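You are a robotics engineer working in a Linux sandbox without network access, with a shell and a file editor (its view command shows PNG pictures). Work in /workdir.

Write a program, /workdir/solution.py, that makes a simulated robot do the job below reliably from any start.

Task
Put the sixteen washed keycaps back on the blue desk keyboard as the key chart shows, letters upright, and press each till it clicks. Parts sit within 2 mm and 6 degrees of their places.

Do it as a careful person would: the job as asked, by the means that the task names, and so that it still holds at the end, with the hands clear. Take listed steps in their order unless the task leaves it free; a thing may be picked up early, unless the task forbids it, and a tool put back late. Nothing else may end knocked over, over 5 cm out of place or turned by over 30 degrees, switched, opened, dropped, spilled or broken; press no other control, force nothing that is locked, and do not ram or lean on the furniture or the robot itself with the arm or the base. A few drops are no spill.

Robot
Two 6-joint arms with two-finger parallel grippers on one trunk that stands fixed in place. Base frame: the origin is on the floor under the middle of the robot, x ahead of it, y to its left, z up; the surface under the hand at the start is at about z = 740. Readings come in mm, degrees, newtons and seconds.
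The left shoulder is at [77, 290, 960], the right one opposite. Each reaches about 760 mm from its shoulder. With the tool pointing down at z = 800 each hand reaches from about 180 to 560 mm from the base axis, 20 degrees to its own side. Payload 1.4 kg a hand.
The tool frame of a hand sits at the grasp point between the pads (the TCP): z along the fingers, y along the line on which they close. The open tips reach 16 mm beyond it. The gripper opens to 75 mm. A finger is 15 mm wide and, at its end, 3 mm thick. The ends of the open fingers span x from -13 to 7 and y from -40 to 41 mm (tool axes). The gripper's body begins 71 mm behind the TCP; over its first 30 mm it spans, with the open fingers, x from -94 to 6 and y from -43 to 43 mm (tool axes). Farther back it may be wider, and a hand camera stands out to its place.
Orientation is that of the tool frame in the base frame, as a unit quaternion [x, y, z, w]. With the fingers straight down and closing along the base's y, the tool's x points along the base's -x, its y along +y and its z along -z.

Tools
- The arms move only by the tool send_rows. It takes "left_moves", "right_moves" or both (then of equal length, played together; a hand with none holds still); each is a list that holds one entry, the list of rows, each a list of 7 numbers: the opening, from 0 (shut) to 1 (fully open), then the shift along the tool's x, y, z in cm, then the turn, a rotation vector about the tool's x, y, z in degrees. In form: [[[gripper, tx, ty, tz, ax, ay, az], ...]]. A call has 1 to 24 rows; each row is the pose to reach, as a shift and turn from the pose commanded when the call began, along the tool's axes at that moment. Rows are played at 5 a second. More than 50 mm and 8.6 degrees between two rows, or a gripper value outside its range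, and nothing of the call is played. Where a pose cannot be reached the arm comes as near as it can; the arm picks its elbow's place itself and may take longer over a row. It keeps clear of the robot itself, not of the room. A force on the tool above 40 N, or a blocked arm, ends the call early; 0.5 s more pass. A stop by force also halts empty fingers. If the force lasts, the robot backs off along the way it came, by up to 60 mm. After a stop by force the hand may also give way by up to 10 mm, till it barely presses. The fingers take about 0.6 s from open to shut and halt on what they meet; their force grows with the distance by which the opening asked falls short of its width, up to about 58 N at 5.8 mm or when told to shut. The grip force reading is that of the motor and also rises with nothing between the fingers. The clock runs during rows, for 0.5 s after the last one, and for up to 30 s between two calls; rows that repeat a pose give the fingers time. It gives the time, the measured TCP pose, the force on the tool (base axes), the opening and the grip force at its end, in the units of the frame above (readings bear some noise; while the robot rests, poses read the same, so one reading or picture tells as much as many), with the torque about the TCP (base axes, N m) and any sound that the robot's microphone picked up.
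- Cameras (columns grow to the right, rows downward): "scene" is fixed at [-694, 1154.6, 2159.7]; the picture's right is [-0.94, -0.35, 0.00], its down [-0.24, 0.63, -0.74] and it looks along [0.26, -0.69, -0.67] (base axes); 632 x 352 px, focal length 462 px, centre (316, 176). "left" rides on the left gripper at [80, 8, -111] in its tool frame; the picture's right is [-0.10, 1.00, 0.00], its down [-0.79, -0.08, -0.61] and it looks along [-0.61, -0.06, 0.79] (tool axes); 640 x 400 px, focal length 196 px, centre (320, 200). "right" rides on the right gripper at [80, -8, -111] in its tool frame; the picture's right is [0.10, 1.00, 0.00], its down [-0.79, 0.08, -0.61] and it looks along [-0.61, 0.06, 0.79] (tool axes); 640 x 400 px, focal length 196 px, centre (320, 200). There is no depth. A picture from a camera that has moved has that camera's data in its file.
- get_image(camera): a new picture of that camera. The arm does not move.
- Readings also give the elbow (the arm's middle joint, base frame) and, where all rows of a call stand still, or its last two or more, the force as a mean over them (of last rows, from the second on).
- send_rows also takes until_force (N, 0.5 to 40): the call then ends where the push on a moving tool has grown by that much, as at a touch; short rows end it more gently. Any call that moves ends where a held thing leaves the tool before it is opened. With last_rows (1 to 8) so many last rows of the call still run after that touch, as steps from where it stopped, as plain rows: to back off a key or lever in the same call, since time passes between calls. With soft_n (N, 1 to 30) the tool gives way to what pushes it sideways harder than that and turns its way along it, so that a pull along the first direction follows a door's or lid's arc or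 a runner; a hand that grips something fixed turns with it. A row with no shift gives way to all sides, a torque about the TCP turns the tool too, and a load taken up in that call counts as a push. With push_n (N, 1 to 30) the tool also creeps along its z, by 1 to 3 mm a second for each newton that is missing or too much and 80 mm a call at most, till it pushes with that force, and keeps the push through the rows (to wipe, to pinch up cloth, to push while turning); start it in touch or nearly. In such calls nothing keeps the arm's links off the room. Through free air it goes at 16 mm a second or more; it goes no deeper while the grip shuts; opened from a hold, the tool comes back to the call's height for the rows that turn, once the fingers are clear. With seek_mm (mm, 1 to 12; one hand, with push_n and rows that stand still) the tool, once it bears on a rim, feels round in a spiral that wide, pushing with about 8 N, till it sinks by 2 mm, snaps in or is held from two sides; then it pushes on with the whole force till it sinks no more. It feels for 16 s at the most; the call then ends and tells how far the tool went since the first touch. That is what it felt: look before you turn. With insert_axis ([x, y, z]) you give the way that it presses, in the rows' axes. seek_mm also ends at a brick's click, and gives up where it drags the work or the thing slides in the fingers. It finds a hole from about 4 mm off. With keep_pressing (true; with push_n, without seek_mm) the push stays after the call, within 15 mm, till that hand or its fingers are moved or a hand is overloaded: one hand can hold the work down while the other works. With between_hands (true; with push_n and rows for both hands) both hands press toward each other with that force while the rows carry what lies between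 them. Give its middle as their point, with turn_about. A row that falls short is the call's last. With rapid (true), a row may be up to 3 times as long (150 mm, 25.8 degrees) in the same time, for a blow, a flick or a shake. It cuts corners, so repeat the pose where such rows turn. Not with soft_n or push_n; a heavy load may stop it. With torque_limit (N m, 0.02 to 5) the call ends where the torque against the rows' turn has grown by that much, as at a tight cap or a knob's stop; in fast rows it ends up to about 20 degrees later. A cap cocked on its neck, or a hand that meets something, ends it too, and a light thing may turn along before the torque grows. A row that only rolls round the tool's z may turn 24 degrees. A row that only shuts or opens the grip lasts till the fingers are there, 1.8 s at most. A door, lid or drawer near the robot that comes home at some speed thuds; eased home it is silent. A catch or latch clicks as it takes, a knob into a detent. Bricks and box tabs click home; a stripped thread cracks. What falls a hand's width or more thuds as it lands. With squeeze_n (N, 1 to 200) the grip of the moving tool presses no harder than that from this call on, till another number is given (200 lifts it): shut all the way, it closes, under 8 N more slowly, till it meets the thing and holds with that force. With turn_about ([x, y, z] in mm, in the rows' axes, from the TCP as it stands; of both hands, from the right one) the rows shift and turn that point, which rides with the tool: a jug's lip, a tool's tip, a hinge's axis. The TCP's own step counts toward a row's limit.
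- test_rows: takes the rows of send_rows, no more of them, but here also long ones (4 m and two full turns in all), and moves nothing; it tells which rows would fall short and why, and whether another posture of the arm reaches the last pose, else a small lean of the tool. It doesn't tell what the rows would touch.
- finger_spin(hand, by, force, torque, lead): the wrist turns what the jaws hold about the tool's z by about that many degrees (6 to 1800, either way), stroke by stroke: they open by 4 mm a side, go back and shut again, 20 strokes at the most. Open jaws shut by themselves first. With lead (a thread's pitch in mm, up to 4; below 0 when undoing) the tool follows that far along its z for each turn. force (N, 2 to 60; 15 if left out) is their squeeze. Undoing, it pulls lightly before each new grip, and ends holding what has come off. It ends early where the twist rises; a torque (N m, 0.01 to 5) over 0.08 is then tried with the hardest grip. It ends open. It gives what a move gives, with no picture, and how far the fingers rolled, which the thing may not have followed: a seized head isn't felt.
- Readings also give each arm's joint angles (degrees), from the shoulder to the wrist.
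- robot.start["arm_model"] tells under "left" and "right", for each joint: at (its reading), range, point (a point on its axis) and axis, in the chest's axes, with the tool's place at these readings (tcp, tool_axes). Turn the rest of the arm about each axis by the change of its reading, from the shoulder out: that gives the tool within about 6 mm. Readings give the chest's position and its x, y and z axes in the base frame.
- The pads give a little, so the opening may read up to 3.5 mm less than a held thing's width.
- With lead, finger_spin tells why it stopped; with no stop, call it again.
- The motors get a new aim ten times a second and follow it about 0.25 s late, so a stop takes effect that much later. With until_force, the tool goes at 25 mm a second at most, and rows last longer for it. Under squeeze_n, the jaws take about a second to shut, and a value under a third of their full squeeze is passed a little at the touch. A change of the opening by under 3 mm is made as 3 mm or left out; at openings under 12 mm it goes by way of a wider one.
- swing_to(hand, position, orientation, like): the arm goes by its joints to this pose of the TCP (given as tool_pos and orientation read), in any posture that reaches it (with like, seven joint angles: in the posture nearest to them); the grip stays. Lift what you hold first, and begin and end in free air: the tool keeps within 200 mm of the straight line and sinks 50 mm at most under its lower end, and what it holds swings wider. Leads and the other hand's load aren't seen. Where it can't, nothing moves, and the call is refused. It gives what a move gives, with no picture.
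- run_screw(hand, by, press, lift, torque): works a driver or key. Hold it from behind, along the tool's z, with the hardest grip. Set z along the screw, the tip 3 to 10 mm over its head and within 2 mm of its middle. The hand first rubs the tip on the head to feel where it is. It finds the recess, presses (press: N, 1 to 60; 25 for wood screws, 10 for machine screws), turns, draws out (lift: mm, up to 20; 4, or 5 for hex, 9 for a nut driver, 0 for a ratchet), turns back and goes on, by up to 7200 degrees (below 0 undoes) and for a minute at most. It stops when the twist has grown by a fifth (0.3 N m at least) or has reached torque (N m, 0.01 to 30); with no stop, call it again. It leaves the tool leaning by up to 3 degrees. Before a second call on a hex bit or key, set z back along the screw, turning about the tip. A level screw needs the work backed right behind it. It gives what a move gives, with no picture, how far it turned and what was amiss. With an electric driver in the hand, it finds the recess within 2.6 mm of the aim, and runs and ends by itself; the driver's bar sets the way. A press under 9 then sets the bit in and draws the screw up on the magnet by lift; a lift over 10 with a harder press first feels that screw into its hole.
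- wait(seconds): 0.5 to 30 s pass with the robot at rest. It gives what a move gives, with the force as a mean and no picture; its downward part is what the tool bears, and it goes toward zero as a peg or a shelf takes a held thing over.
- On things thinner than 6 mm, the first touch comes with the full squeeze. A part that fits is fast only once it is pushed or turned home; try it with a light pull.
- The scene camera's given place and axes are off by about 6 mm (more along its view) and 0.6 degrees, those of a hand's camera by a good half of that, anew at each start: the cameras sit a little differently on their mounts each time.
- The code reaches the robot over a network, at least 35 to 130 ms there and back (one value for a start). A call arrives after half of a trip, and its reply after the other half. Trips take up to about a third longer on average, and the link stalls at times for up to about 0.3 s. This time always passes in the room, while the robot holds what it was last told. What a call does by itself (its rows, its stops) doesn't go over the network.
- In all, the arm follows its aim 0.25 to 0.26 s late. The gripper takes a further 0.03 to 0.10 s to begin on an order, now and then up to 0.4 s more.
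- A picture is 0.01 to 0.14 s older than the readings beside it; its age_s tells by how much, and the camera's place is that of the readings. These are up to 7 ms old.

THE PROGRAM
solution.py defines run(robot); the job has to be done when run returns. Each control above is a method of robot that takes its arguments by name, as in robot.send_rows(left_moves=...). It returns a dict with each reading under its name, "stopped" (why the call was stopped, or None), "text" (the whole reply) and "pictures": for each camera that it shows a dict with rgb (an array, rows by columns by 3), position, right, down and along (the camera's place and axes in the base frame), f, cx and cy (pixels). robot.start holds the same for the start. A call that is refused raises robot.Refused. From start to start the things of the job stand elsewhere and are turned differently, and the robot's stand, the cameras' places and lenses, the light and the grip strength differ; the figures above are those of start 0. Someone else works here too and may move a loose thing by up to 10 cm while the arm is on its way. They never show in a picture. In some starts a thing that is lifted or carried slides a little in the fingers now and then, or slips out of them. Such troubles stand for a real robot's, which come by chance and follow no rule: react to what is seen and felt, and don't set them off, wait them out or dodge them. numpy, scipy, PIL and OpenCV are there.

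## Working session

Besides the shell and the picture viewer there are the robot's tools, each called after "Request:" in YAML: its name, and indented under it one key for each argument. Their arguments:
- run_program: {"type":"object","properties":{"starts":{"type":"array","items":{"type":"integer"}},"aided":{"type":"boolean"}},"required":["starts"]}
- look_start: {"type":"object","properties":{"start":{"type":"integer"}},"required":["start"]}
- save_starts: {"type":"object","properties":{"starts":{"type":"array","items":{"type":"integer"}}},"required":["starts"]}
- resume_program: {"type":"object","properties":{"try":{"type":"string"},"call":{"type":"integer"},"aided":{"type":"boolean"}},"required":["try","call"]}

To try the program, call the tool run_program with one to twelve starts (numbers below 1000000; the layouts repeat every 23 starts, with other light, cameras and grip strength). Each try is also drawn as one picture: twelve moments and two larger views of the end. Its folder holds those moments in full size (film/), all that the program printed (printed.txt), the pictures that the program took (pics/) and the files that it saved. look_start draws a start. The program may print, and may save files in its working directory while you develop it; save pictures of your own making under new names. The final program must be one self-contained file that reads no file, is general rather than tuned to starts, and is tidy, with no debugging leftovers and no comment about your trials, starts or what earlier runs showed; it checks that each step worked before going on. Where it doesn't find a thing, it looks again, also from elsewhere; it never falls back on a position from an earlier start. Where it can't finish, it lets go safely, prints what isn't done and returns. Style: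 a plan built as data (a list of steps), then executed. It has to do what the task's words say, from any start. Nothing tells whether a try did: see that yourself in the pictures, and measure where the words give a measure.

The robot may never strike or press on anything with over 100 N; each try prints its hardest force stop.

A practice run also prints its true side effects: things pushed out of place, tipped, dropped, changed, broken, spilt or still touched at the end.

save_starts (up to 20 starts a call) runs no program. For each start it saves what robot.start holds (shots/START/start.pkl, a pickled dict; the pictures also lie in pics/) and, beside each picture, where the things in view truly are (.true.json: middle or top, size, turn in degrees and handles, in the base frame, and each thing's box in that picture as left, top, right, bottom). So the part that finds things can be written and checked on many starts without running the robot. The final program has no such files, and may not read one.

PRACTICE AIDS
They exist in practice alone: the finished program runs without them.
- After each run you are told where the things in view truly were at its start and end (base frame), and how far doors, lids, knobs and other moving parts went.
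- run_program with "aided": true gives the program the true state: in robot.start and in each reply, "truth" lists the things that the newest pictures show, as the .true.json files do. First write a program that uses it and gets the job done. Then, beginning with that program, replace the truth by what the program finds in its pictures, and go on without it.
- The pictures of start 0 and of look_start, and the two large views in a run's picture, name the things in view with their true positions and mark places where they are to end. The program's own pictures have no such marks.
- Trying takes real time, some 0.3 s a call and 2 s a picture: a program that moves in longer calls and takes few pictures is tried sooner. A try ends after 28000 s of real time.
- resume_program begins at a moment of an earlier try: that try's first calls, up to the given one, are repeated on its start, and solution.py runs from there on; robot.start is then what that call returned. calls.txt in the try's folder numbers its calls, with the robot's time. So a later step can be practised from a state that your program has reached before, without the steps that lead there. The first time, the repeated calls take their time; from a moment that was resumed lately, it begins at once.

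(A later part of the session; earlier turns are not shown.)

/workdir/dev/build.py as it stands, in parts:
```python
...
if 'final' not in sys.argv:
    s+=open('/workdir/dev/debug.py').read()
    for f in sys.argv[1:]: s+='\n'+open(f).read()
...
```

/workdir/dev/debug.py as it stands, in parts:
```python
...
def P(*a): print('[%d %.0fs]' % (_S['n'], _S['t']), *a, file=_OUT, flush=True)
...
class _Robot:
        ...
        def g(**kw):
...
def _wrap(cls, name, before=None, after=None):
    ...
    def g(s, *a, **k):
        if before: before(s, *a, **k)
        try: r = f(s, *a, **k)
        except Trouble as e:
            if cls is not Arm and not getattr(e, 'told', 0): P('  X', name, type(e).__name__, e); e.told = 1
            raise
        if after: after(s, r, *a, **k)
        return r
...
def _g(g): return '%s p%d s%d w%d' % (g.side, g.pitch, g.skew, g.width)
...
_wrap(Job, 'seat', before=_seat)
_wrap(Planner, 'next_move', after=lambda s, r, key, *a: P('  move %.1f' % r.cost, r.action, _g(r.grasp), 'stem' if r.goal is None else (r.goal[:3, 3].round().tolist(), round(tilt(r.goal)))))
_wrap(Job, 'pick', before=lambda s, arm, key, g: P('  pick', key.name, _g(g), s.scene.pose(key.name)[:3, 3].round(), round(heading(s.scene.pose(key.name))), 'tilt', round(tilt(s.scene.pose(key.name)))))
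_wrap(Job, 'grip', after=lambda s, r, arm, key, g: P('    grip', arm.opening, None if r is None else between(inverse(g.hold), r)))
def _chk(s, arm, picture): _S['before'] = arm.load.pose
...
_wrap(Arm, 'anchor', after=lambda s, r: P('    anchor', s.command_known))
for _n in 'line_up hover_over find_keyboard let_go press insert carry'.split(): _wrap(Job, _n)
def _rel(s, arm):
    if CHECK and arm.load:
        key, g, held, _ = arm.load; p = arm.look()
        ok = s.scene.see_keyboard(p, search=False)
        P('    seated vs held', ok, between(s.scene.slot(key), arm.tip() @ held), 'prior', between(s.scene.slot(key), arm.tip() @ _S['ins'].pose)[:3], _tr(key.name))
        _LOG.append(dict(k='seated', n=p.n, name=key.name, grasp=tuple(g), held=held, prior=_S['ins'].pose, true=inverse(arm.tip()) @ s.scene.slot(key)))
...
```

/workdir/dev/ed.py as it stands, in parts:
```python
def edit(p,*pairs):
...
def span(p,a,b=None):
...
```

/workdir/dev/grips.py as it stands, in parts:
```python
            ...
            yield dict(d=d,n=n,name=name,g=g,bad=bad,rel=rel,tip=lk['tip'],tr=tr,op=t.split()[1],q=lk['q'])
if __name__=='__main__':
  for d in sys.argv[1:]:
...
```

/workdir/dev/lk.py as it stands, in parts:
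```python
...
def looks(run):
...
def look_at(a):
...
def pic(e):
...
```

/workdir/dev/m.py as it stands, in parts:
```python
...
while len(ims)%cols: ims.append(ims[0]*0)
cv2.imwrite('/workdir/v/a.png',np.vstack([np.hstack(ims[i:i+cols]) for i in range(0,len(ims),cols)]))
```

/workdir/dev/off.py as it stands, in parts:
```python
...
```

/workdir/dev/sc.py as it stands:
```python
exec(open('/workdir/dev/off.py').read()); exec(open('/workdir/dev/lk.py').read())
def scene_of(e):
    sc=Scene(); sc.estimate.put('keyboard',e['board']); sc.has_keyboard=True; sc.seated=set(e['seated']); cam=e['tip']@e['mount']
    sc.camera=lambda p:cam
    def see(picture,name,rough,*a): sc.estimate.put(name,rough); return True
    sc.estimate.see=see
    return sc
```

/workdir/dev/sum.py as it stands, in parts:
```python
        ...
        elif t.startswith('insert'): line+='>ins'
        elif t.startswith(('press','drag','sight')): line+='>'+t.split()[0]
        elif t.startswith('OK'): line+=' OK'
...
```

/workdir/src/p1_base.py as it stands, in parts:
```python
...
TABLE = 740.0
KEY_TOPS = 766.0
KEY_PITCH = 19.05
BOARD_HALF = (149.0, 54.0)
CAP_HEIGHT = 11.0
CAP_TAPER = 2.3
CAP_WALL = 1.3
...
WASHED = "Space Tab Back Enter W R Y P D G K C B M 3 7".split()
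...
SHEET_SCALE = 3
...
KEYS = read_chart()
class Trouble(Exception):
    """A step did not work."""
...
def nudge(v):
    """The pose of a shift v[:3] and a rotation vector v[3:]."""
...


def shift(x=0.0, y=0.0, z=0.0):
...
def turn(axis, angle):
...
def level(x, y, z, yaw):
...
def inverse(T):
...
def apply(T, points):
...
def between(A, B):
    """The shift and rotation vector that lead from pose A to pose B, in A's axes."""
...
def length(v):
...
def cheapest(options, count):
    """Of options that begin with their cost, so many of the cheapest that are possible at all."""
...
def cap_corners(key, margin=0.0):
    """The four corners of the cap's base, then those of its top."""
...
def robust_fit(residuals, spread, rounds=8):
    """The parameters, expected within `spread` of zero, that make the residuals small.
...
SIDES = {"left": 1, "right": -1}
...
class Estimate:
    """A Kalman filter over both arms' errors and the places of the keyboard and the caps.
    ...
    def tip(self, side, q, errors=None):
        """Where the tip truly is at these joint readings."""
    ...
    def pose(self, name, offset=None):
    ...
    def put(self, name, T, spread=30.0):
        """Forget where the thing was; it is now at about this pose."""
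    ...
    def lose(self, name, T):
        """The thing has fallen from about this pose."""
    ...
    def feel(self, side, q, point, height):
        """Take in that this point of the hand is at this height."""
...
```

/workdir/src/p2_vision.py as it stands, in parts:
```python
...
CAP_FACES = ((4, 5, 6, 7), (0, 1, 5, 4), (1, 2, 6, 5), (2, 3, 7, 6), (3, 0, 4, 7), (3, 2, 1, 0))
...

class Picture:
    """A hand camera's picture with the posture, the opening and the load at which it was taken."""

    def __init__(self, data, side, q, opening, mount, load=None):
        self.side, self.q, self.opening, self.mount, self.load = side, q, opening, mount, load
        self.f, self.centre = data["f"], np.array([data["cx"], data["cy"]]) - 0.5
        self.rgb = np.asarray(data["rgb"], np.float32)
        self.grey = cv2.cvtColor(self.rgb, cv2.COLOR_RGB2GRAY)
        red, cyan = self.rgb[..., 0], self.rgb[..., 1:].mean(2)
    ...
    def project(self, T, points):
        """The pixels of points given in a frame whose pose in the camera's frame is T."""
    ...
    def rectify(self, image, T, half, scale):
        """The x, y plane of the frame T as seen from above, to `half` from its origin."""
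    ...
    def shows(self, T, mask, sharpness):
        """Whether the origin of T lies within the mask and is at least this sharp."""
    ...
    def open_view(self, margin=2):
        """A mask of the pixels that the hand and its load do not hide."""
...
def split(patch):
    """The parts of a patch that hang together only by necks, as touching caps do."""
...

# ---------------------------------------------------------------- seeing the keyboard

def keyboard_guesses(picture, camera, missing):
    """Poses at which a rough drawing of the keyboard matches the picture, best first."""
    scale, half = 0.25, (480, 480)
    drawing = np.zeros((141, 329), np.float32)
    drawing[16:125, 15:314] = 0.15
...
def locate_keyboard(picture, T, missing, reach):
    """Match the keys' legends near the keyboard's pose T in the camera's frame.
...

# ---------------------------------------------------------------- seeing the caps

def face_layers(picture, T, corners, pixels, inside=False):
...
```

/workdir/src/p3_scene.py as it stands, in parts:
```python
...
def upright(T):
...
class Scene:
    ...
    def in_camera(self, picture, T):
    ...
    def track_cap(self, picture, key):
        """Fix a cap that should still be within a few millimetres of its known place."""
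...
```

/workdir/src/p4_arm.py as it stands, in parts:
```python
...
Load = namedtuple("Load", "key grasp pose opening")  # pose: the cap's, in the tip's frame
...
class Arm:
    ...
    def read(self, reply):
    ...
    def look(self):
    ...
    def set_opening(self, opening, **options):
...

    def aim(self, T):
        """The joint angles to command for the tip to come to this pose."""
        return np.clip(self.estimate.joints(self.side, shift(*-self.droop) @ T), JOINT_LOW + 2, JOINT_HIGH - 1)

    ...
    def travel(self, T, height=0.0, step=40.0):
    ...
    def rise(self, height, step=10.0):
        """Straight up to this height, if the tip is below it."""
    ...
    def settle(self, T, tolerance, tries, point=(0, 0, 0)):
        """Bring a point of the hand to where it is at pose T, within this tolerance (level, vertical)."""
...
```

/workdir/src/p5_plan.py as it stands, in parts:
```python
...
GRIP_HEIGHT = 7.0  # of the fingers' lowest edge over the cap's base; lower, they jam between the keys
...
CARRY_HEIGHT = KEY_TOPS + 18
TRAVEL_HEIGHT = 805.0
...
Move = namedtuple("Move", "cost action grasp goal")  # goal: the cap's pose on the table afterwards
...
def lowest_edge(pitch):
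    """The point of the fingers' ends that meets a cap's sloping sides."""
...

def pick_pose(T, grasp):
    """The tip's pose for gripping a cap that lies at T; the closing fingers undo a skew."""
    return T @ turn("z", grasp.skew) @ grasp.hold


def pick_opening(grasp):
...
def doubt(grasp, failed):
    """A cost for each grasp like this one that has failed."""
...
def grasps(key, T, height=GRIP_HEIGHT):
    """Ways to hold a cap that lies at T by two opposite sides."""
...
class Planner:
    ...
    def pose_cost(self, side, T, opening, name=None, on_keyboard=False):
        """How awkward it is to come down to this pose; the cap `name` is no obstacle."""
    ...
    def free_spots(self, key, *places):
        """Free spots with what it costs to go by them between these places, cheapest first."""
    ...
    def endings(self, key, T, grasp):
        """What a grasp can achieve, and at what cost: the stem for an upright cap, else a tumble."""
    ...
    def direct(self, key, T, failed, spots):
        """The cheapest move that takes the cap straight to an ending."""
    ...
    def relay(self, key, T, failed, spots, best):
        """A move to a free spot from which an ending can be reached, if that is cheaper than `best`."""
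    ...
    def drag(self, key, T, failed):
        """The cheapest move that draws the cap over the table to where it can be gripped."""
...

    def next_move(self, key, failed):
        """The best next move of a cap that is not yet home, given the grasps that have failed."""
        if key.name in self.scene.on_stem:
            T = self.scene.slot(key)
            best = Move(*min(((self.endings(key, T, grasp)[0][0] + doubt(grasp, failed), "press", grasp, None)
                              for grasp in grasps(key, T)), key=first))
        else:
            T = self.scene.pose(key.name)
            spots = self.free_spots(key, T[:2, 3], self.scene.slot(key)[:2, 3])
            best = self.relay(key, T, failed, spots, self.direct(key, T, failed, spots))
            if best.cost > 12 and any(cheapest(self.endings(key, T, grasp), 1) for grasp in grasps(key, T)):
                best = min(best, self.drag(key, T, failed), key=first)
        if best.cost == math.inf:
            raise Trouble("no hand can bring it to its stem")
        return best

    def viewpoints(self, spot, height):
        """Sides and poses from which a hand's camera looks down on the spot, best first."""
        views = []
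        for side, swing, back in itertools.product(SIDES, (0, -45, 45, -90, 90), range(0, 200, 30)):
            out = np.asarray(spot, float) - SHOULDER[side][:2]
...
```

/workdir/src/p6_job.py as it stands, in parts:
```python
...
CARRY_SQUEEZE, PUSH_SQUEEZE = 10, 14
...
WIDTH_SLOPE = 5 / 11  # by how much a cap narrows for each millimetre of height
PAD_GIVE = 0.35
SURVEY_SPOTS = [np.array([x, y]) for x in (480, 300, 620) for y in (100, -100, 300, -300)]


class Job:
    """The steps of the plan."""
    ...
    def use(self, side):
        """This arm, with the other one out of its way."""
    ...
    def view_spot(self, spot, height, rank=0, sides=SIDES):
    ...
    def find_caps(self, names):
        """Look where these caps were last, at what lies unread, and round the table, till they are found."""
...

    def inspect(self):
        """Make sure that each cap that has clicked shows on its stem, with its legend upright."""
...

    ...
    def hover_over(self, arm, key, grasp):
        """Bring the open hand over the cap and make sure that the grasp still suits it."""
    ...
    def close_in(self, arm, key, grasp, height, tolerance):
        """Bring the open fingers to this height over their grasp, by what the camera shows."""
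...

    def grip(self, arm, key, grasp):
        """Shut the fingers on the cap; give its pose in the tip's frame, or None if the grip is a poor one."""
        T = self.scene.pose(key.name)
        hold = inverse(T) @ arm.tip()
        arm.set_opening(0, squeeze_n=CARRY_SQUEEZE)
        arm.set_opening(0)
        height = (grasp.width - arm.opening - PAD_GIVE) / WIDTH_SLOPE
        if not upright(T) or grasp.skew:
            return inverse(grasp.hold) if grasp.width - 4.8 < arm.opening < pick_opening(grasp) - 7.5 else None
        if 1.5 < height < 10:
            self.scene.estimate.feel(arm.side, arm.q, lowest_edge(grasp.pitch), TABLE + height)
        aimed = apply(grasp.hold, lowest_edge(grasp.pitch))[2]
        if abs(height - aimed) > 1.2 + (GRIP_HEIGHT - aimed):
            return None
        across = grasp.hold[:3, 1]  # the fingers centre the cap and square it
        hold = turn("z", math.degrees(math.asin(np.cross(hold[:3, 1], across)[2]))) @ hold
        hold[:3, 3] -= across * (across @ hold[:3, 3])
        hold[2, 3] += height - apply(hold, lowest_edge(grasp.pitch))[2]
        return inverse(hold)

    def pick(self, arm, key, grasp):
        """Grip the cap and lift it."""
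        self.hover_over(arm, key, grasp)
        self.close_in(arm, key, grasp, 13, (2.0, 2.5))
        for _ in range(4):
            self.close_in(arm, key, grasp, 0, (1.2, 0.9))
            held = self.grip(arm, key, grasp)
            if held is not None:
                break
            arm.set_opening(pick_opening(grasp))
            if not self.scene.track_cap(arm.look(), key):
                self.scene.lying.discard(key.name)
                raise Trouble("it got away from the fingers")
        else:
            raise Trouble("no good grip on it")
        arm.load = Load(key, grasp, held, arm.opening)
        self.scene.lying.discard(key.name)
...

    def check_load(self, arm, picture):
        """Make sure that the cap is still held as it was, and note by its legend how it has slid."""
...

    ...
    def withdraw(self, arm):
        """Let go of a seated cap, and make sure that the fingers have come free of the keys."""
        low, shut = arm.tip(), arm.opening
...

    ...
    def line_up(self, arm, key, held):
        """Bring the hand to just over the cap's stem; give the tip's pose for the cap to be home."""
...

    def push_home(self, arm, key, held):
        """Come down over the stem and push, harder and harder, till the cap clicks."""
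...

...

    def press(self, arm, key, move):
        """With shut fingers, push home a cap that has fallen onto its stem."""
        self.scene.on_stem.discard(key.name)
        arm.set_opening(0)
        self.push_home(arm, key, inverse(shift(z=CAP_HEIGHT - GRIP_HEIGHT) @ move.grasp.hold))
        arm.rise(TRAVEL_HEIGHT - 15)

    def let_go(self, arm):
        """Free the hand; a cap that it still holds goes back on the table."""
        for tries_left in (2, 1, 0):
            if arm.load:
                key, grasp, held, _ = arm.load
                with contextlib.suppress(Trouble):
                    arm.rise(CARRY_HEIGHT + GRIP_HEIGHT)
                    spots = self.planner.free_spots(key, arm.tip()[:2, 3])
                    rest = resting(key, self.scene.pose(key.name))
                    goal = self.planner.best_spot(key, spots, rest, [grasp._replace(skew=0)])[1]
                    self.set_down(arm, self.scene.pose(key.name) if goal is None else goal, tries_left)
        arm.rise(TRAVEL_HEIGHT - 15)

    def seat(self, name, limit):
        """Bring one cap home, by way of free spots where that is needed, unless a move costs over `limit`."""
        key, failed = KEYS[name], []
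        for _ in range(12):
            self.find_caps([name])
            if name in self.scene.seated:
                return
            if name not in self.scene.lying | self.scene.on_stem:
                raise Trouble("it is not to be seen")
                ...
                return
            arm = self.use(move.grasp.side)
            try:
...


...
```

```bash
cd /workdir && grep -h "DROPPED\|Error" runs/040_*/out.txt | cut -c1-110; for r in 0 28 36; do grep DROPPED runs/040_start$r/out.txt | tail -1 | cut -d' ' -f1; done
```

```text
[135 259s]   DROPPED R ([338.0, 315.0, 748.0], 94.0, 104, [738.0, 758.0])
[161 319s]   DROPPED Y ([335.0, 149.0, 772.0], 135.0, 0, [766.0, 777.0])
[190 394s]   DROPPED P ([393.0, 43.0, 764.0], -7.0, 12, [757.0, 772.0])
[221 457s]   DROPPED Back ([321.0, 173.0, 776.0], -101.0, 41, [766.0, 787.0])
[282 597s]   DROPPED D ([342.0, 60.0, 772.0], -12.0, 0, [766.0, 777.0])
[338 722s]   DROPPED G ([327.0, 242.0, 772.0], 101.0, 0, [766.0, 777.0])
[363 786s]   DROPPED K ([331.0, 118.0, 769.0], 117.0, 137, [756.0, 781.0])
    if _N[0] >= 7: raise RuntimeError('enough')
RuntimeError: enough
[131 256s]   DROPPED W ([447.0, 228.0, 772.0], -172.0, 0, [766.0, 777.0])
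[164 339s]   DROPPED R ([453.0, 114.0, 761.0], 90.0, 0, [755.0, 766.0])
[188 393s]   DROPPED Y ([510.0, -24.0, 767.0], -71.0, 109, [753.0, 781.0])
[213 450s]   DROPPED D ([363.0, 148.0, 748.0], 44.0, 104, [738.0, 758.0])
[237 506s]   DROPPED G ([458.0, 14.0, 769.0], -95.0, 35, [757.0, 781.0])
[275 591s]   DROPPED B ([468.0, 178.0, 772.0], -76.0, 0, [766.0, 777.0])
[297 638s]   DROPPED M ([479.0, 45.0, 772.0], 73.0, 0, [766.0, 777.0])
    if _N[0] >= 7: raise RuntimeError('enough')
RuntimeError: enough
[120 238s]   DROPPED R ([339.0, 220.0, 772.0], -143.0, 0, [766.0, 777.0])
[166 336s]   DROPPED Y ([422.0, 74.0, 748.0], 5.0, 104, [738.0, 758.0])
[190 393s]   DROPPED Back ([391.0, -32.0, 762.0], -90.0, 0, [756.0, 767.0])
[220 462s]   DROPPED D ([315.0, 140.0, 762.0], 159.0, 173, [755.0, 768.0])
[244 518s]   DROPPED C ([373.0, -1.0, 772.0], -156.0, 0, [766.0, 777.0])
[272 584s]   DROPPED B ([383.0, 172.0, 769.0], -57.0, 150, [758.0, 780.0])
[295 633s]   DROPPED M ([360.0, 61.0, 771.0], -85.0, 78, [760.0, 783.0])
    if _N[0] >= 7: raise RuntimeError('enough')
RuntimeError: enough
[363
[297
[295
```

```bash
cd /workdir && cat > /tmp/b9.py <<'E'
exec(open('/workdir/dev/sc.py').read())
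ims=[]
for a in ('040_start0:355','040_start0:363','040_start28:275','040_start28:297','040_start36:272','040_start36:295'):
    e=look_at(a); p=pic(e); sc=scene_of(e); T=sc.in_camera(p,e['board'])
    m=locate_keyboard(p,T,set(WASHED),8)
    if m:
        x,_=robust_fit(lambda x:(p.project(T@nudge(x),m[0])-m[1]).ravel()/0.25,[20]*3+[3]*3); T=T@nudge(x)
    im=np.clip(p.rectify(p.rgb,T,(155,60),2.3),0,255).astype(np.uint8)[:,:,::-1].copy()
    cv2.putText(im,a+' %s'%(m and len(m[0])),(3,14),0,0.5,(0,255,255),1); ims.append(im)
cv2.imwrite('/workdir/v/a.png',np.vstack([np.hstack(ims[i:i+2]) for i in (0,2,4)]))
E
python3 /tmp/b9.py
```

```text
(no output)
```

View /workdir/v/a.png

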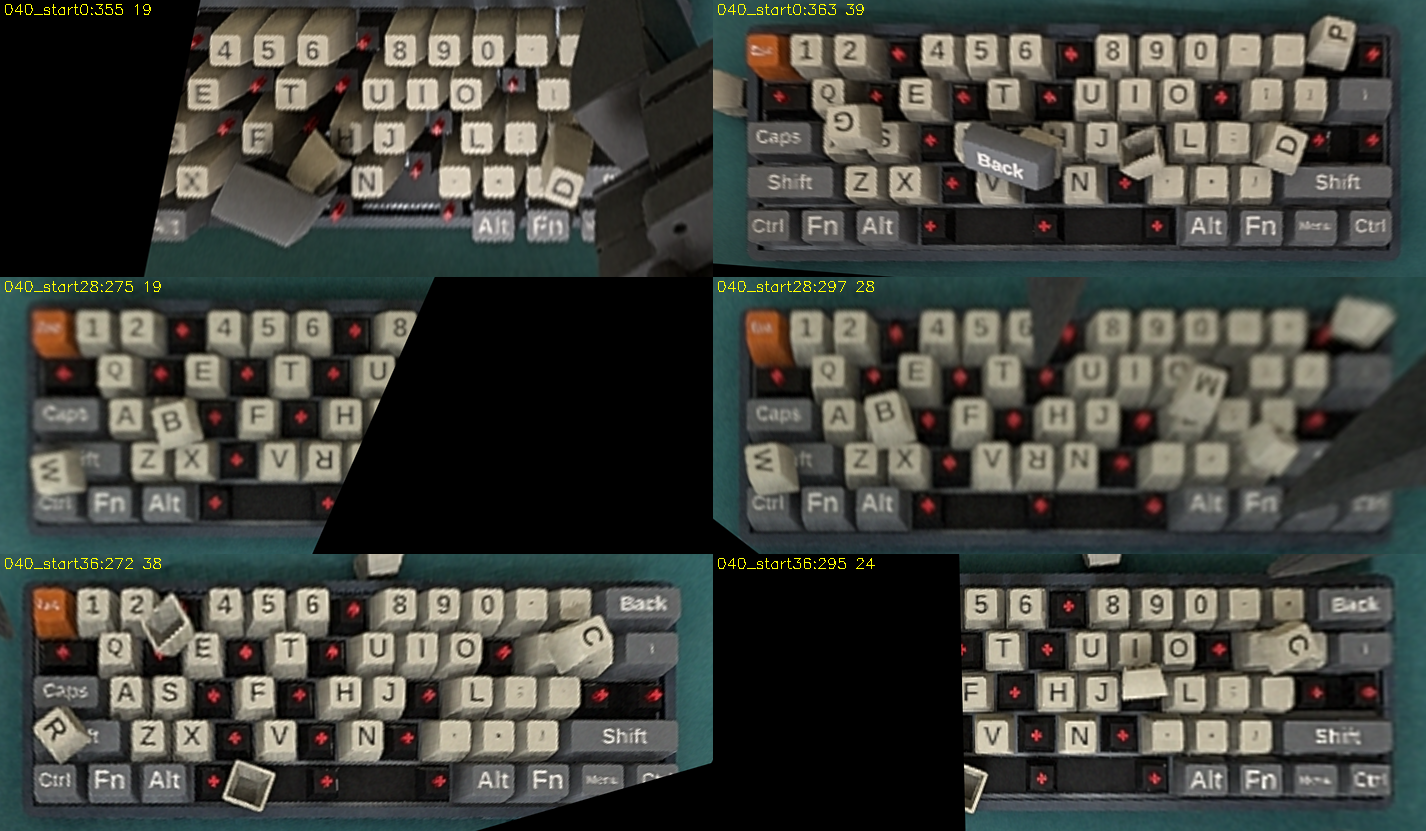

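```bash
cd /workdir && cat > /tmp/c1.py <<'E'
exec(open('/workdir/dev/sc.py').read())
def keyboard_misfit(picture, T, missing):
    """By how much each place of the keyboard, at pose T in the camera's frame, differs from a drawing of it."""
    scale, eye = SHEET_SCALE, inverse(T)[:3, 3]
    view = picture.rectify(picture.rgb[..., 1], T, KEYS_HALF, scale)
    centre = (np.array(view.shape[::-1]) - 1) / 2
    labels, ink = np.zeros(view.shape, np.uint8), np.zeros(view.shape, np.float32)
    for key in sorted((key for key in KEYS.values() if key.name not in missing), key=lambda key: -length(eye[:2] - (key.x, key.y))):
        corners = cap_corners(key) + (key.x, key.y, -CAP_HEIGHT)
        uv = (eye + (corners - eye) * eye[2] / (eye[2] - corners[:, 2:]))[:, :2] * (scale, -scale) + centre
        for i, face in enumerate(CAP_FACES):
            if faces_eye(corners, face, eye):
                cv2.fillConvexPoly(labels, uv[list(face)].round().astype(np.int32), 1 + i + 6 * ("cream","grey","orange").index(key.colour))
        if key.legend is not None:
            (h, w), (u, v) = key.legend.shape, uv[4:].mean(0).round().astype(int)
            ink[v - h // 2:v + h // 2 + 1, u - w // 2:u + w // 2 + 1] = key.legend
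    y, x = np.indices(view.shape)
    steep = np.hypot((x - centre[0]) / scale - eye[0], (centre[1] - y) / scale - eye[1]) < 0.7 * eye[2]
    seen = steep & (picture.rectify(picture.open_view(6), T, KEYS_HALF, scale) > 0)
    drawing = np.zeros_like(view)
    for label in np.unique(labels[seen]):
        drawing[labels == label] = np.median(view[seen & (labels == label) & (ink < 0.1)])
    cream = np.percentile(drawing[seen], 90)
    drawing += ink * (np.where(labels < 7, 0.2, 1.0) * cream - drawing)
    def blur(image, mm): return cv2.GaussianBlur(np.float32(image * seen), (0, 0), mm * scale)
    drawing = cv2.GaussianBlur(drawing, (0, 0), 0.7 * scale)
    light = (blur(view, 12) + 1) / (blur(drawing, 12) + 1)
    r = blur(view / light - drawing, 0.8) / cream
    return view, drawing, np.sqrt(blur(r ** 2, 5)), seen
def faces_eye(corners, face, eye):
    a, b, c = corners[list(face[:3])]
    return np.cross(b - a, c - b) @ (eye - a) > 0
KEYS_HALF=(143,48)
def fixed(e):
    p=pic(e); sc=scene_of(e); T=sc.in_camera(p,e['board'])
    m=locate_keyboard(p,T,set(WASHED),8)
    if not m or len(m[0])<10: return None,None
    x,_=robust_fit(lambda x:(p.project(T@nudge(x),m[0])-m[1]).ravel()/0.25,[20]*3+[3]*3); return p,T@nudge(x)
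if __name__=='__main__':
  ims=[]
  for a in ('040_start0:363','040_start28:275','040_start28:297','040_start36:272'):
    e=look_at(a); p,T=fixed(e)
    v,d,r,seen=keyboard_misfit(p,T,set(WASHED))
    ims.append(cv2.resize(np.clip(np.hstack([v*seen,d*seen,r*900]),0,255).astype(np.uint8),None,fx=.56,fy=.56,interpolation=cv2.INTER_AREA))
  cv2.imwrite('/workdir/v/a.png',np.vstack(ims))
E
python3 /tmp/c1.py
```

```text
(no output)
```

View /workdir/v/a.png

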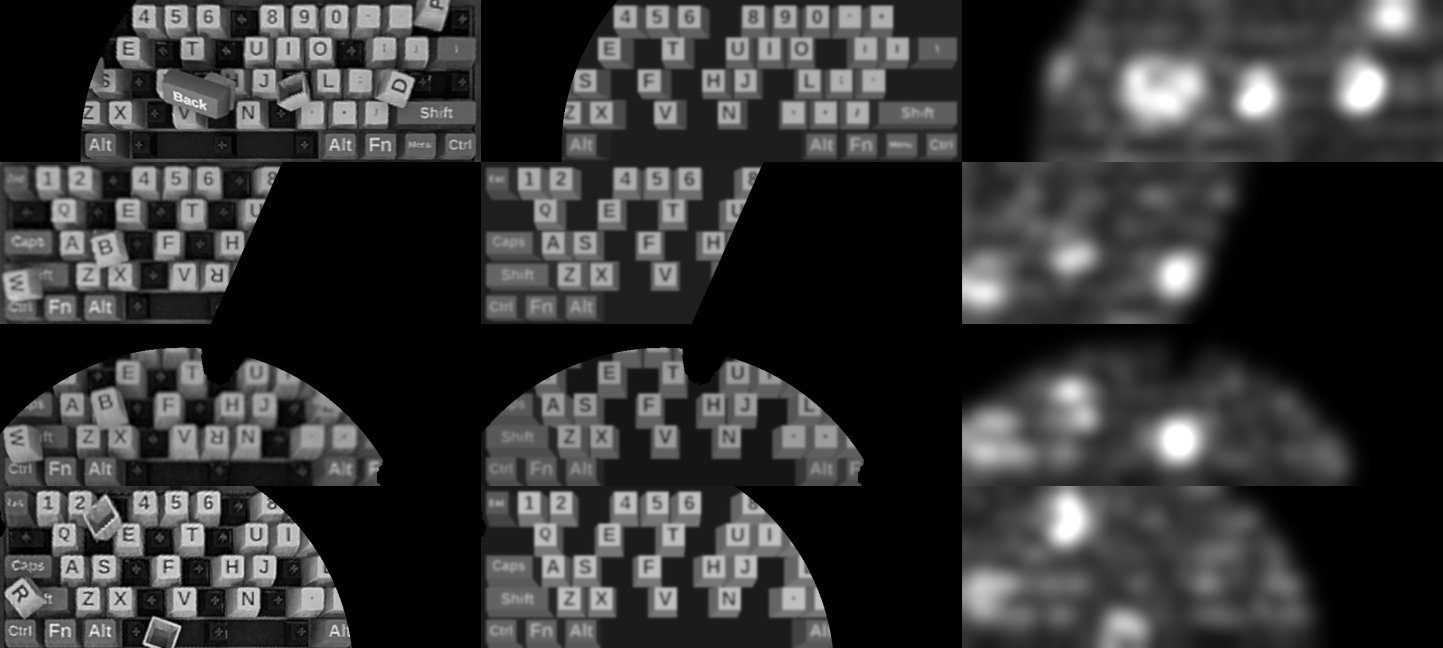

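```bash
cd /workdir && cat > /tmp/c2.py <<'E'
exec(open('/tmp/c1.py').read().split("if __name__")[0])
import glob
C=[]
for run in sorted(d.split('/')[-1] for d in glob.glob('/workdir/runs/038_*')):
    o=[]
    for e in looks(run):
        if e['board'] is None or e['load'] or e['opening']<70: continue
        p,T=fixed(e)
        if p is None: continue
        try: v,d,r,seen=keyboard_misfit(p,T,set(WASHED)-e['seated'])
        except IndexError: continue
        o.append('%.2f'%r.max()+('@%d'%e['n'] if r.max()>0.14 else ''))
    print(run,' '.join(o))
for run in sorted(d.split('/')[-1] for d in glob.glob('/workdir/runs/040_*')):
    D={}
    for e in looks(run):
        if e['board'] is None or e['load'] or e['opening']<70 or 'keyboard' not in e['truth']: continue
        k=e['truth']['keyboard']; B=level(*k['centre'][:2],766,k['yaw'])
        on={n:apply(inverse(B),t['centre']) for n,t in e['truth'].items() if n in WASHED and t['centre'][2]>755}
        if not on: continue
        p,T=fixed(e)
        if p is None: continue
        try: v,d,r,seen=keyboard_misfit(p,T,set(WASHED))
        except IndexError: continue
        eye=inverse(T)[:3,3]; y,x=np.indices(r.shape); X=(x-(r.shape[1]-1)/2)/3; Y=((r.shape[0]-1)/2-y)/3
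        for n,c in on.items():
            if length(c[:2]-eye[:2])>0.55*eye[2]: continue
            near=np.hypot(X-c[0],Y-c[1])<22
            if seen[near].mean()<0.6: continue
            m=(r*near).max(); w=np.maximum(r*near-0.6*m,0); f=np.array([(X*w).sum(),(Y*w).sum()])/w.sum()
            f=eye[:2]+(f-eye[:2])*(eye[2]-5)/eye[2]
            D.setdefault(n,[]).append('%.2f/%.0f'%(m,length(f-c[:2])))
    print(run,{n:' '.join(v[:5]) for n,v in D.items()})
E
time python3 /tmp/c2.py
```

```text
038_start0 0.13 0.11 0.13 0.13 0.12 0.11 0.10 0.10 0.09 0.10 0.10 0.13 0.20@613 0.11 0.09
038_start10 0.15@34 0.13 0.16@40 0.15@43 0.12 0.01 0.35@253 0.15@759 0.12 0.14@765 0.11
038_start11 0.19@27 0.16@30 0.14 0.13 0.14 0.16@44 0.14 0.14@50 0.42@331 0.40@432 0.11 0.12 0.13 0.17@889 0.13
038_start13 0.11 0.12 0.13 0.15@41 0.13 0.10 0.17@55 0.14 0.18@649 0.14@652 0.13
038_start14 0.13 0.12 0.15@36 0.11 0.10 0.17@47 0.11 0.15@54 0.11 0.22@74 0.19@630 0.10 0.11
038_start2 0.17@27 0.13 0.13 0.18@37 0.15@41 0.18@44 0.14@47 0.16@50 0.15@54 0.15@57 0.13 0.14 0.12 0.15@507 0.09 0.19@658 0.08
038_start5 0.12 0.14 0.11 0.15@40 0.13 0.12 0.10 0.12 0.12 0.13 0.12 0.11 0.18@200 0.12 0.20@742 0.20@745 0.10
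038_start6 0.13 0.12 0.13 0.15@40 0.12 0.13 0.12 0.13 0.11 0.18@947 0.11 0.11 0.13 0.10
040_start0 {'Y': '0.25/3 0.26/3 0.29/4 0.44/11 0.41/9', 'P': '0.29/1 0.30/5 0.29/1 0.28/6', 'Back': '0.44/2 0.41/0 0.42/1 0.31/4 0.43/3', 'D': '0.40/4 0.40/3 0.36/4 0.41/3 0.42/3', 'G': '0.42/4 0.39/4 0.41/4', 'K': '0.27/1 0.24/3 0.36/2'}
040_start28 {'W': '0.30/1 0.32/4 0.28/2 0.25/3 0.28/2', 'R': '0.36/1 0.36/3 0.36/4 0.28/3 0.35/5', 'Y': '0.31/5 0.32/5', 'G': '0.30/6 0.27/2 0.32/5 0.29/0', 'B': '0.42/6 0.39/4 0.24/6', 'M': '0.36/6 0.36/4'}
040_start36 {'R': '0.26/3 0.26/1 0.24/3 0.23/3 0.25/3', 'Back': '0.23/3 0.23/4 0.23/2 0.24/5 0.23/7', 'D': '0.22/6 0.21/7 0.23/6 0.22/6 0.22/7', 'C': '0.34/3 0.26/5 0.31/4', 'B': '0.29/2 0.31/3 0.32/1 0.34/4', 'M': '0.52/1 0.53/1 0.53/1'}
real	0m21.579s
user	0m21.874s
sys	0m0.228s
```

```bash
cd /workdir && cat > /tmp/e5.py <<'E'
exec(open('/workdir/dev/ed.py').read())
edit('p1_base.py','BOARD_HALF = (149.0, 54.0)\n','BOARD_HALF = (149.0, 54.0)\nKEYS_HALF = (143, 48)\n')
edit('p2_vision.py',
'''class Picture:''','''def faces_eye(corners, face, eye):
    a, b, c = corners[list(face[:3])]
    return np.cross(b - a, c - b) @ (eye - a) > 0


class Picture:''',
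'''        a, b, c = corners[list(face[:3])]
        if (np.cross(b - a, c - b) @ (eye - a) > 0) != inside:
''','''        if faces_eye(corners, face, eye) != inside:
''',
'''# ---------------------------------------------------------------- seeing the caps
''','''def keyboard_misfit(picture, T, missing):
    """The squared difference between the keys, at pose T in the camera's frame, and a drawing of them.

    Gives two maps of the keys at the sheet's scale: that difference, and how well each place shows.
    """
    eye, view = inverse(T)[:3, 3], picture.rectify(picture.rgb[..., 1], T, KEYS_HALF, SHEET_SCALE)
    labels, ink = np.zeros(view.shape, np.uint8), np.zeros_like(view)
    for key in sorted(KEYS.values(), key=lambda key: -length(eye[:2] - (key.x, key.y))):
        if key.name in missing:
            continue
        corners = cap_corners(key) + (key.x, key.y, -CAP_HEIGHT)
        on_tops = eye + (corners - eye) * eye[2] / (eye[2] - corners[:, 2:])
        uv = np.rint((on_tops[:, :2] * (1, -1) + KEYS_HALF) * SHEET_SCALE).astype(np.int32)
        for label, face in enumerate(CAP_FACES, {"cream": 1, "grey": 7, "orange": 13}[key.colour]):
            if faces_eye(corners, face, eye):
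                cv2.fillConvexPoly(labels, uv[list(face)], label)
        if key.legend is not None:
            (h, w), (u, v) = key.legend.shape, np.rint(uv[4:].mean(0)).astype(int)
            ink[v - h // 2:v + h // 2 + 1, u - w // 2:u + w // 2 + 1] = key.legend
    seen = picture.rectify(picture.open_view(6), T, KEYS_HALF, SHEET_SCALE) > 0
    seen &= np.linalg.norm(KEYS_MAP - eye[:2], axis=2) < 0.8 * eye[2]
    drawing = np.zeros_like(view)
    for label in np.unique(labels[seen & (ink < 0.1)]):
        drawing[labels == label] = np.median(view[seen & (ink < 0.1) & (labels == label)])

    def blur(image, mm):
        return cv2.GaussianBlur(np.float32(image * seen), (0, 0), mm * SHEET_SCALE)

    cream = max(drawing.max(), 1.0)
    drawing = blur(drawing + ink * (np.where(labels < 7, 0.2, 1.0) * cream - drawing), 0.7)
    light = (blur(view, 12) + 1) / (blur(drawing, 12) + 1)
    return blur((blur(view / light - drawing, 0.8) / cream) ** 2, 5), blur(1, 5)


def worst_patch(misfits, key):
    """Where the keyboard's misfits show something of this cap's size: x, y and its turn, or None."""
    misfit, seen = np.sum(misfits, 0)
    misfit = np.sqrt(misfit / (seen + 0.3))
    if misfit.max() < 0.15:
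        return None
    place = KEYS_MAP[np.unravel_index(misfit.argmax(), misfit.shape)]
    for _ in range(3):
        points = KEYS_MAP[(misfit > 0.65 * misfit.max()) & (np.linalg.norm(KEYS_MAP - place, axis=2) < key.half + 12)]
        place = points.mean(0)
    along = np.linalg.eigh(np.cov(points.T))[1][:, 1]
    return *place, math.degrees(math.atan2(along[1], along[0])) * (key.half > 10)


# ---------------------------------------------------------------- seeing the caps
''',
'''# ---------------------------------------------------------------- seeing the keyboard

''','''# ---------------------------------------------------------------- seeing the keyboard

KEYS_MAP = np.dstack(np.meshgrid(*(np.linspace(-half, half, 2 * half * SHEET_SCALE + 1) for half in KEYS_HALF))) * (1, -1)


''')
edit('p5_plan.py',
span('p5_plan.py','    def next_move(','    def viewpoints('),
'''    def on_keys(self, key, failed, action, height=GRIP_HEIGHT, yaw=0):
        """The cheapest way to grip a cap that lies on the keyboard at this key's place."""
        options = (grasp._replace(hold=turn("z", yaw) @ grasp.hold) for grasp in grasps(key, np.eye(4), height))
        return Move(*min(((self.endings(key, np.eye(4), grasp)[0][0] + doubt(grasp, failed), action, grasp, None)
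                          for grasp in options), key=first))

    def salvage(self, key, x, y, yaw, failed):
        """A stand-in for the key at the place on the keyboard where its cap has fallen, and a move to grip it there.

        The tries take turns between a cap that sticks out and one that has sunk into an empty slot.
        """
        for slot in (KEYS[name] for name in WASHED if name not in self.scene.seated):
            if len(failed) % 2 and abs(x - slot.x) < slot.half and abs(y - slot.y) < 8:
                room = max(slot.half - key.half, 0)
                key = key._replace(x=np.clip(x, slot.x - room, slot.x + room), y=slot.y)
                return key, self.on_keys(key, failed, "salvage")
        key = key._replace(x=x, y=y)
        return key, self.on_keys(key, failed, "salvage", CAP_HEIGHT + (2, 0, 0, 1)[len(failed) % 4], yaw)

    def next_move(self, key, failed):
        """The best next move of a cap that lies on the table, given the grasps that have failed."""
        T = self.scene.pose(key.name)
        spots = self.free_spots(key, T[:2, 3], self.scene.slot(key)[:2, 3])
        best = self.relay(key, T, failed, spots, self.direct(key, T, failed, spots))
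        if best.cost > 12 and any(cheapest(self.endings(key, T, grasp), 1) for grasp in grasps(key, T)):
            return min(best, self.drag(key, T, failed), key=first)
        return best

''',
'''def pick_pose(''','''def grip_height(grasp):
    """Of the fingers' lowest edge over the cap's base."""
    return apply(grasp.hold, lowest_edge(grasp.pitch))[2]


def pick_pose(''')
edit('p6_job.py',
'''    def inspect(self):''','''    def find_on_keyboard(self, key):
        """Where on the keyboard a cap has fallen: x, y and its turn."""
        scene, misfits = self.scene, []
        for rank, along in itertools.product(range(2), (-100, 0, 100)):
            picture, found = self.view_spot(apply(scene.pose("keyboard"), (along, 0, 0))[:2], 860, rank)
            if found:
                missing = set(WASHED) - scene.seated - scene.on_stem
                misfits.append(keyboard_misfit(picture, scene.in_camera(picture, scene.pose("keyboard")), missing))
        place = worst_patch(misfits, key) if misfits else None
        if place is None:
            raise Trouble("it is not to be seen")
        return place

    def inspect(self):''',
span('p6_job.py','    def grip(','    def check_load('),
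'''    def grip(self, arm, key, grasp):
        """Shut the fingers on the cap; if the grip is a good one, it is then the arm's load."""
        T = self.scene.pose(key.name)
        hold = inverse(T) @ arm.tip()
        arm.shut(CARRY_SQUEEZE)
        if upright(T) and not grasp.skew:
            height = (grasp.width - arm.opening - PAD_GIVE) / WIDTH_SLOPE
            if 1.5 < height < 10:
                self.scene.estimate.feel(arm.side, arm.q, lowest_edge(grasp.pitch), T[2, 3] + height)
            good = abs(height - grip_height(grasp)) < 1.2 + GRIP_HEIGHT - grip_height(grasp)
            across = grasp.hold[:3, 1]  # the fingers centre the cap and square it
            hold = turn("z", math.degrees(math.asin(np.cross(hold[:3, 1], across)[2]))) @ hold
            hold[:3, 3] -= across * (across @ hold[:3, 3])
            hold[2, 3] += height - apply(hold, lowest_edge(grasp.pitch))[2]
        else:
            good, hold = grasp.width - 4.8 < arm.opening < pick_opening(grasp) - 7.5, grasp.hold
        if good:
            arm.load = Load(key, grasp, inverse(hold), arm.opening)
        return good

    def pick(self, arm, key, grasp):
        """Grip a cap that lies on the table, and lift it."""
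        self.hover_over(arm, key, grasp)
        self.close_in(arm, key, grasp, 13, (2.0, 2.5))
        for _ in range(4):
            self.close_in(arm, key, grasp, 0, (1.2, 0.9))
            if self.grip(arm, key, grasp):
                self.scene.lying.discard(key.name)
                return arm.rise(arm.tip()[2, 3] + CARRY_HEIGHT - TABLE, step=6)
            arm.set_opening(pick_opening(grasp))
            if not self.scene.track_cap(arm.look(), key):
                self.scene.lying.discard(key.name)
                raise Trouble("it got away from the fingers")
        raise Trouble("no good grip on it")

''',
'''    def push_home(''','''    def reach_in(self, arm, key, grasp):
        """Bring the open fingers to a cap that lies unclicked at this key's place; below the tops they have little room."""
        arm.set_opening(grasp.width + (-0.5 if grip_height(grasp) < CAP_HEIGHT - 2 else 26))
        home, base = self.line_up(arm, key, inverse(grasp.hold))
        arm.settle(shift(z=5) @ home, (0.8, 2.0), 4, base)
        arm.settle(shift(z=UNCLICKED) @ home, (1.0, 0.9), 3, base)

    def push_home(''',
span('p6_job.py','    def press(','    def let_go('),
'''    def press(self, arm, key, move):
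        """Push home a cap that has fallen onto its stem: in the grip, which squares it, or else with shut fingers."""
        self.scene.on_stem.discard(key.name)
        for _ in range(3):
            self.reach_in(arm, key, move.grasp)
            self.scene.estimate.put(key.name, shift(z=UNCLICKED) @ self.scene.slot(key), 1)
            if self.grip(arm, key, move.grasp):
                self.push_home(arm, key, arm.load.pose)
                return self.withdraw(arm)
            self.withdraw(arm)
        arm.set_opening(0)
        self.push_home(arm, key, inverse(shift(z=CAP_HEIGHT - GRIP_HEIGHT) @ move.grasp.hold))
        arm.rise(TRAVEL_HEIGHT - 15)

    def salvage(self, arm, key, move):
        """Take a cap that has fallen onto the keyboard, however it lies, and let it go just over the table."""
        self.reach_in(arm, key, move.grasp)
        arm.shut(CARRY_SQUEEZE)
        if not 8 < arm.opening < move.grasp.width + 9:
            self.withdraw(arm)
            raise Trouble("the fingers have missed it")
        grasp = move.grasp._replace(hold=shift(z=CAP_HEIGHT - grip_height(move.grasp)) @ move.grasp.hold)
        arm.load = Load(key, grasp, inverse(grasp.hold), arm.opening)
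        self.scene.estimate.lose(key.name, arm.tip())
        self.let_go(arm)
        self.scene.lying.discard(key.name)

''',
span('p6_job.py','        key, failed = KEYS[name], []','            arm = self.use(move.grasp.side)'),
'''        scene, failed = self.scene, []
        for _ in range(20):
            self.find_caps([name])
            key = KEYS[name]
            if name in scene.seated:
                return
            if name in scene.on_stem:
                move = self.planner.on_keys(key, failed, "press")
            elif name in scene.lying:
                move = self.planner.next_move(key, failed)
                if move.cost > limit:
                    return
            else:
                key, move = self.planner.salvage(key, *self.find_on_keyboard(key), failed)
            if move.cost == math.inf:
                raise Trouble("no hand can get at it")
''',
'PAD_GIVE = 0.35\n','PAD_GIVE = 0.35\nUNCLICKED = 1.0  # by how much a cap stands higher till it clicks\n',
'"""Let go of a seated cap, and make sure','"""Let go of a cap on the keyboard, and make sure')
edit('p4_arm.py','''    def aim(self, T):''','''    def shut(self, squeeze):
        """Shut the fingers and give them time to come to rest."""
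        self.set_opening(0, squeeze_n=squeeze)
        self.set_opening(0)

    def aim(self, T):''')
import re
s=open('/workdir/dev/debug.py').read()
s=s.replace("""P('    grip', arm.opening, None if r is None else between(inverse(g.hold), r)))""","""P('    grip', arm.opening, between(inverse(g.hold), arm.load.pose) if r else None))""")
s=s.replace("""if cls is not Arm""","""if cls is not Arm""").replace("""'line_up hover_over find_keyboard let_go press insert carry'""","""'line_up hover_over find_keyboard let_go press insert carry salvage'""")
s=s.replace("""def _rel(s, arm):""","""_wrap(Job, 'reach_in', before=lambda s, arm, key, g: P('  reach', _g(g), 'h %.0f' % grip_height(g), round(key.x), round(key.y)))
def _kb(n):
    t, k = _S['truth'].get(n), _S['truth'].get('keyboard')
    return t and k and (apply(inverse(level(*k['centre'][:2], 0, k['yaw'])), t['centre']).round().tolist(), round(t['tilt']), round(t['yaw'] - k['yaw']))
_wrap(Job, 'find_on_keyboard', after=lambda s, r, key: P('  litter', np.round(r), _kb(key.name)))
_wrap(Arm, 'shut', after=lambda s, r, q: P('    shut', s.opening))
_lose = Estimate.lose
def _lose2(s, name, T): P('    lost', name, apply(inverse(s.pose('keyboard')), T[:3, 3]).round()); _lose(s, name, T)
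Estimate.lose = _lose2
def _rel(s, arm):""")
s=s.replace("P('  move %.1f' % r.cost, r.action, _g(r.grasp),","P('  move %.1f' % r.cost, r.action, r.grasp and _g(r.grasp),")
open('/workdir/dev/debug.py','w').write(s)
s=open('/workdir/dev/sum.py').read()
s=s.replace("('press','drag','sight')","('press','drag','sight','reach','litter','DROP')")
open('/workdir/dev/sum.py','w').write(s)
E
python3 /tmp/e5.py && cat > dev/drop.py <<'E'
import random
_R = random.Random(11); _DONE = set(); _ins0 = Job.insert; _MODES = ['stem', 'keys', 'keys', 'keys', 'stem', 'keys', 'keys', 'keys']
def _drop(s, arm, key, move):
    if key.name in _DONE: return _ins0(s, arm, key, move)
    if len(_DONE) >= len(_MODES): raise RuntimeError('enough')
    mode = _MODES[len(_DONE)]
    s.pick(arm, key, move.grasp); _DONE.add(key.name)
    home = s.scene.slot(key) @ inverse(arm.load.pose)
    if mode == 'stem':
        home, base = s.line_up(arm, key, arm.load.pose)
        arm.settle(shift(z=12) @ s.scene.slot(key) @ turn('z', _R.choice((-7, 7))) @ inverse(arm.load.pose), (1, 2), 3, base)
    else:
        _R.seed(key.name + str(round(home[0, 3] / 20)))
        for _ in range(200):
            spot = apply(s.scene.pose('keyboard'), (key.x + _R.uniform(-45, 45), _R.uniform(-40, 40), 0))
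            T = shift(*spot[:2], KEY_TOPS + 25) @ turn('z', _R.uniform(-180, 180)) @ shift(*-home[:3, 3]) @ home @ turn('y', _R.choice((0, 0, 20, -20, 35, -35)))
            if s.planner.pose_cost(arm.side, T, 30, on_keyboard=True) < 2: break
        arm.travel(T, T[2, 3], step=25)
    s.scene.estimate.lose(key.name, arm.tip() @ arm.load.pose); arm.load = None; arm.set_opening(30); P('  DROP', mode)
    raise Trouble('dropped')
Job.insert = _drop
def make_plan():
    return [*((Job.measure_fingers, side) for side in SIDES), (Job.find_keyboard,), *((Job.learn_arm, side) for side in SIDES), (Job.find_caps, WASHED),
            *((Job.seat, n, math.inf) for n in 'R Y Back P D Space G Tab K'.split()[:8])]
MAXCALLS = 2500
E
python3 dev/build.py dev/drop.py && cat > /tmp/c3.py <<'E'
exec(open('/tmp/c1.py').read().split("def keyboard_misfit")[0]); exec('def fixed'+open('/tmp/c1.py').read().split("if __name__")[0].split('def fixed')[1])
for run,a,b,name in (('040_start0',136,161,'Y'),('040_start28',120,131,'W'),('040_start36',108,120,'R'),('038_start14',625,640,'K'),('038_start5',735,750,'K'),('038_start2',25,60,'K')):
    M=[]
    for e in looks(run):
        if a<=e['n']<=b and e['opening']>70 and e['board'] is not None:
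            p,T=fixed(e)
            if p: M.append(keyboard_misfit(p,T,set(WASHED)-e['seated'])); t=e['truth']
    k=t['keyboard']; m,s=np.sum(M,0)
    print(run,len(M),np.sqrt(m/(s+.3)).max(),worst_patch(M,KEYS[name]),apply(inverse(level(*k['centre'][:2],0,k['yaw'])),t[name]['centre']))
E
python3 /tmp/c3.py
```

```text
1997 lines
040_start0 3 0.2575918 (np.float64(5.034847331472555), np.float64(3.049987312864733), 0.0) [  2.97  -0.42 772.  ]
040_start28 3 0.28786984 (np.float64(-126.83620621802442), np.float64(-24.56025186934275), 0.0) [-128.  -25.  772.]
040_start36 3 0.24313986 (np.float64(-127.35365460292887), np.float64(-16.446616347332387), 0.0) [-127.68  -19.23  772.  ]
038_start14 3 0.11496968 None [ 34.01  -0.19 761.  ]
038_start5 3 0.1874622 (np.float64(-10.222694487377643), np.float64(-44.63304997424015), -0.0) [ 33.   0. 761.]
038_start2 11 0.13558154 None [  26.69 -220.4   745.  ]
```

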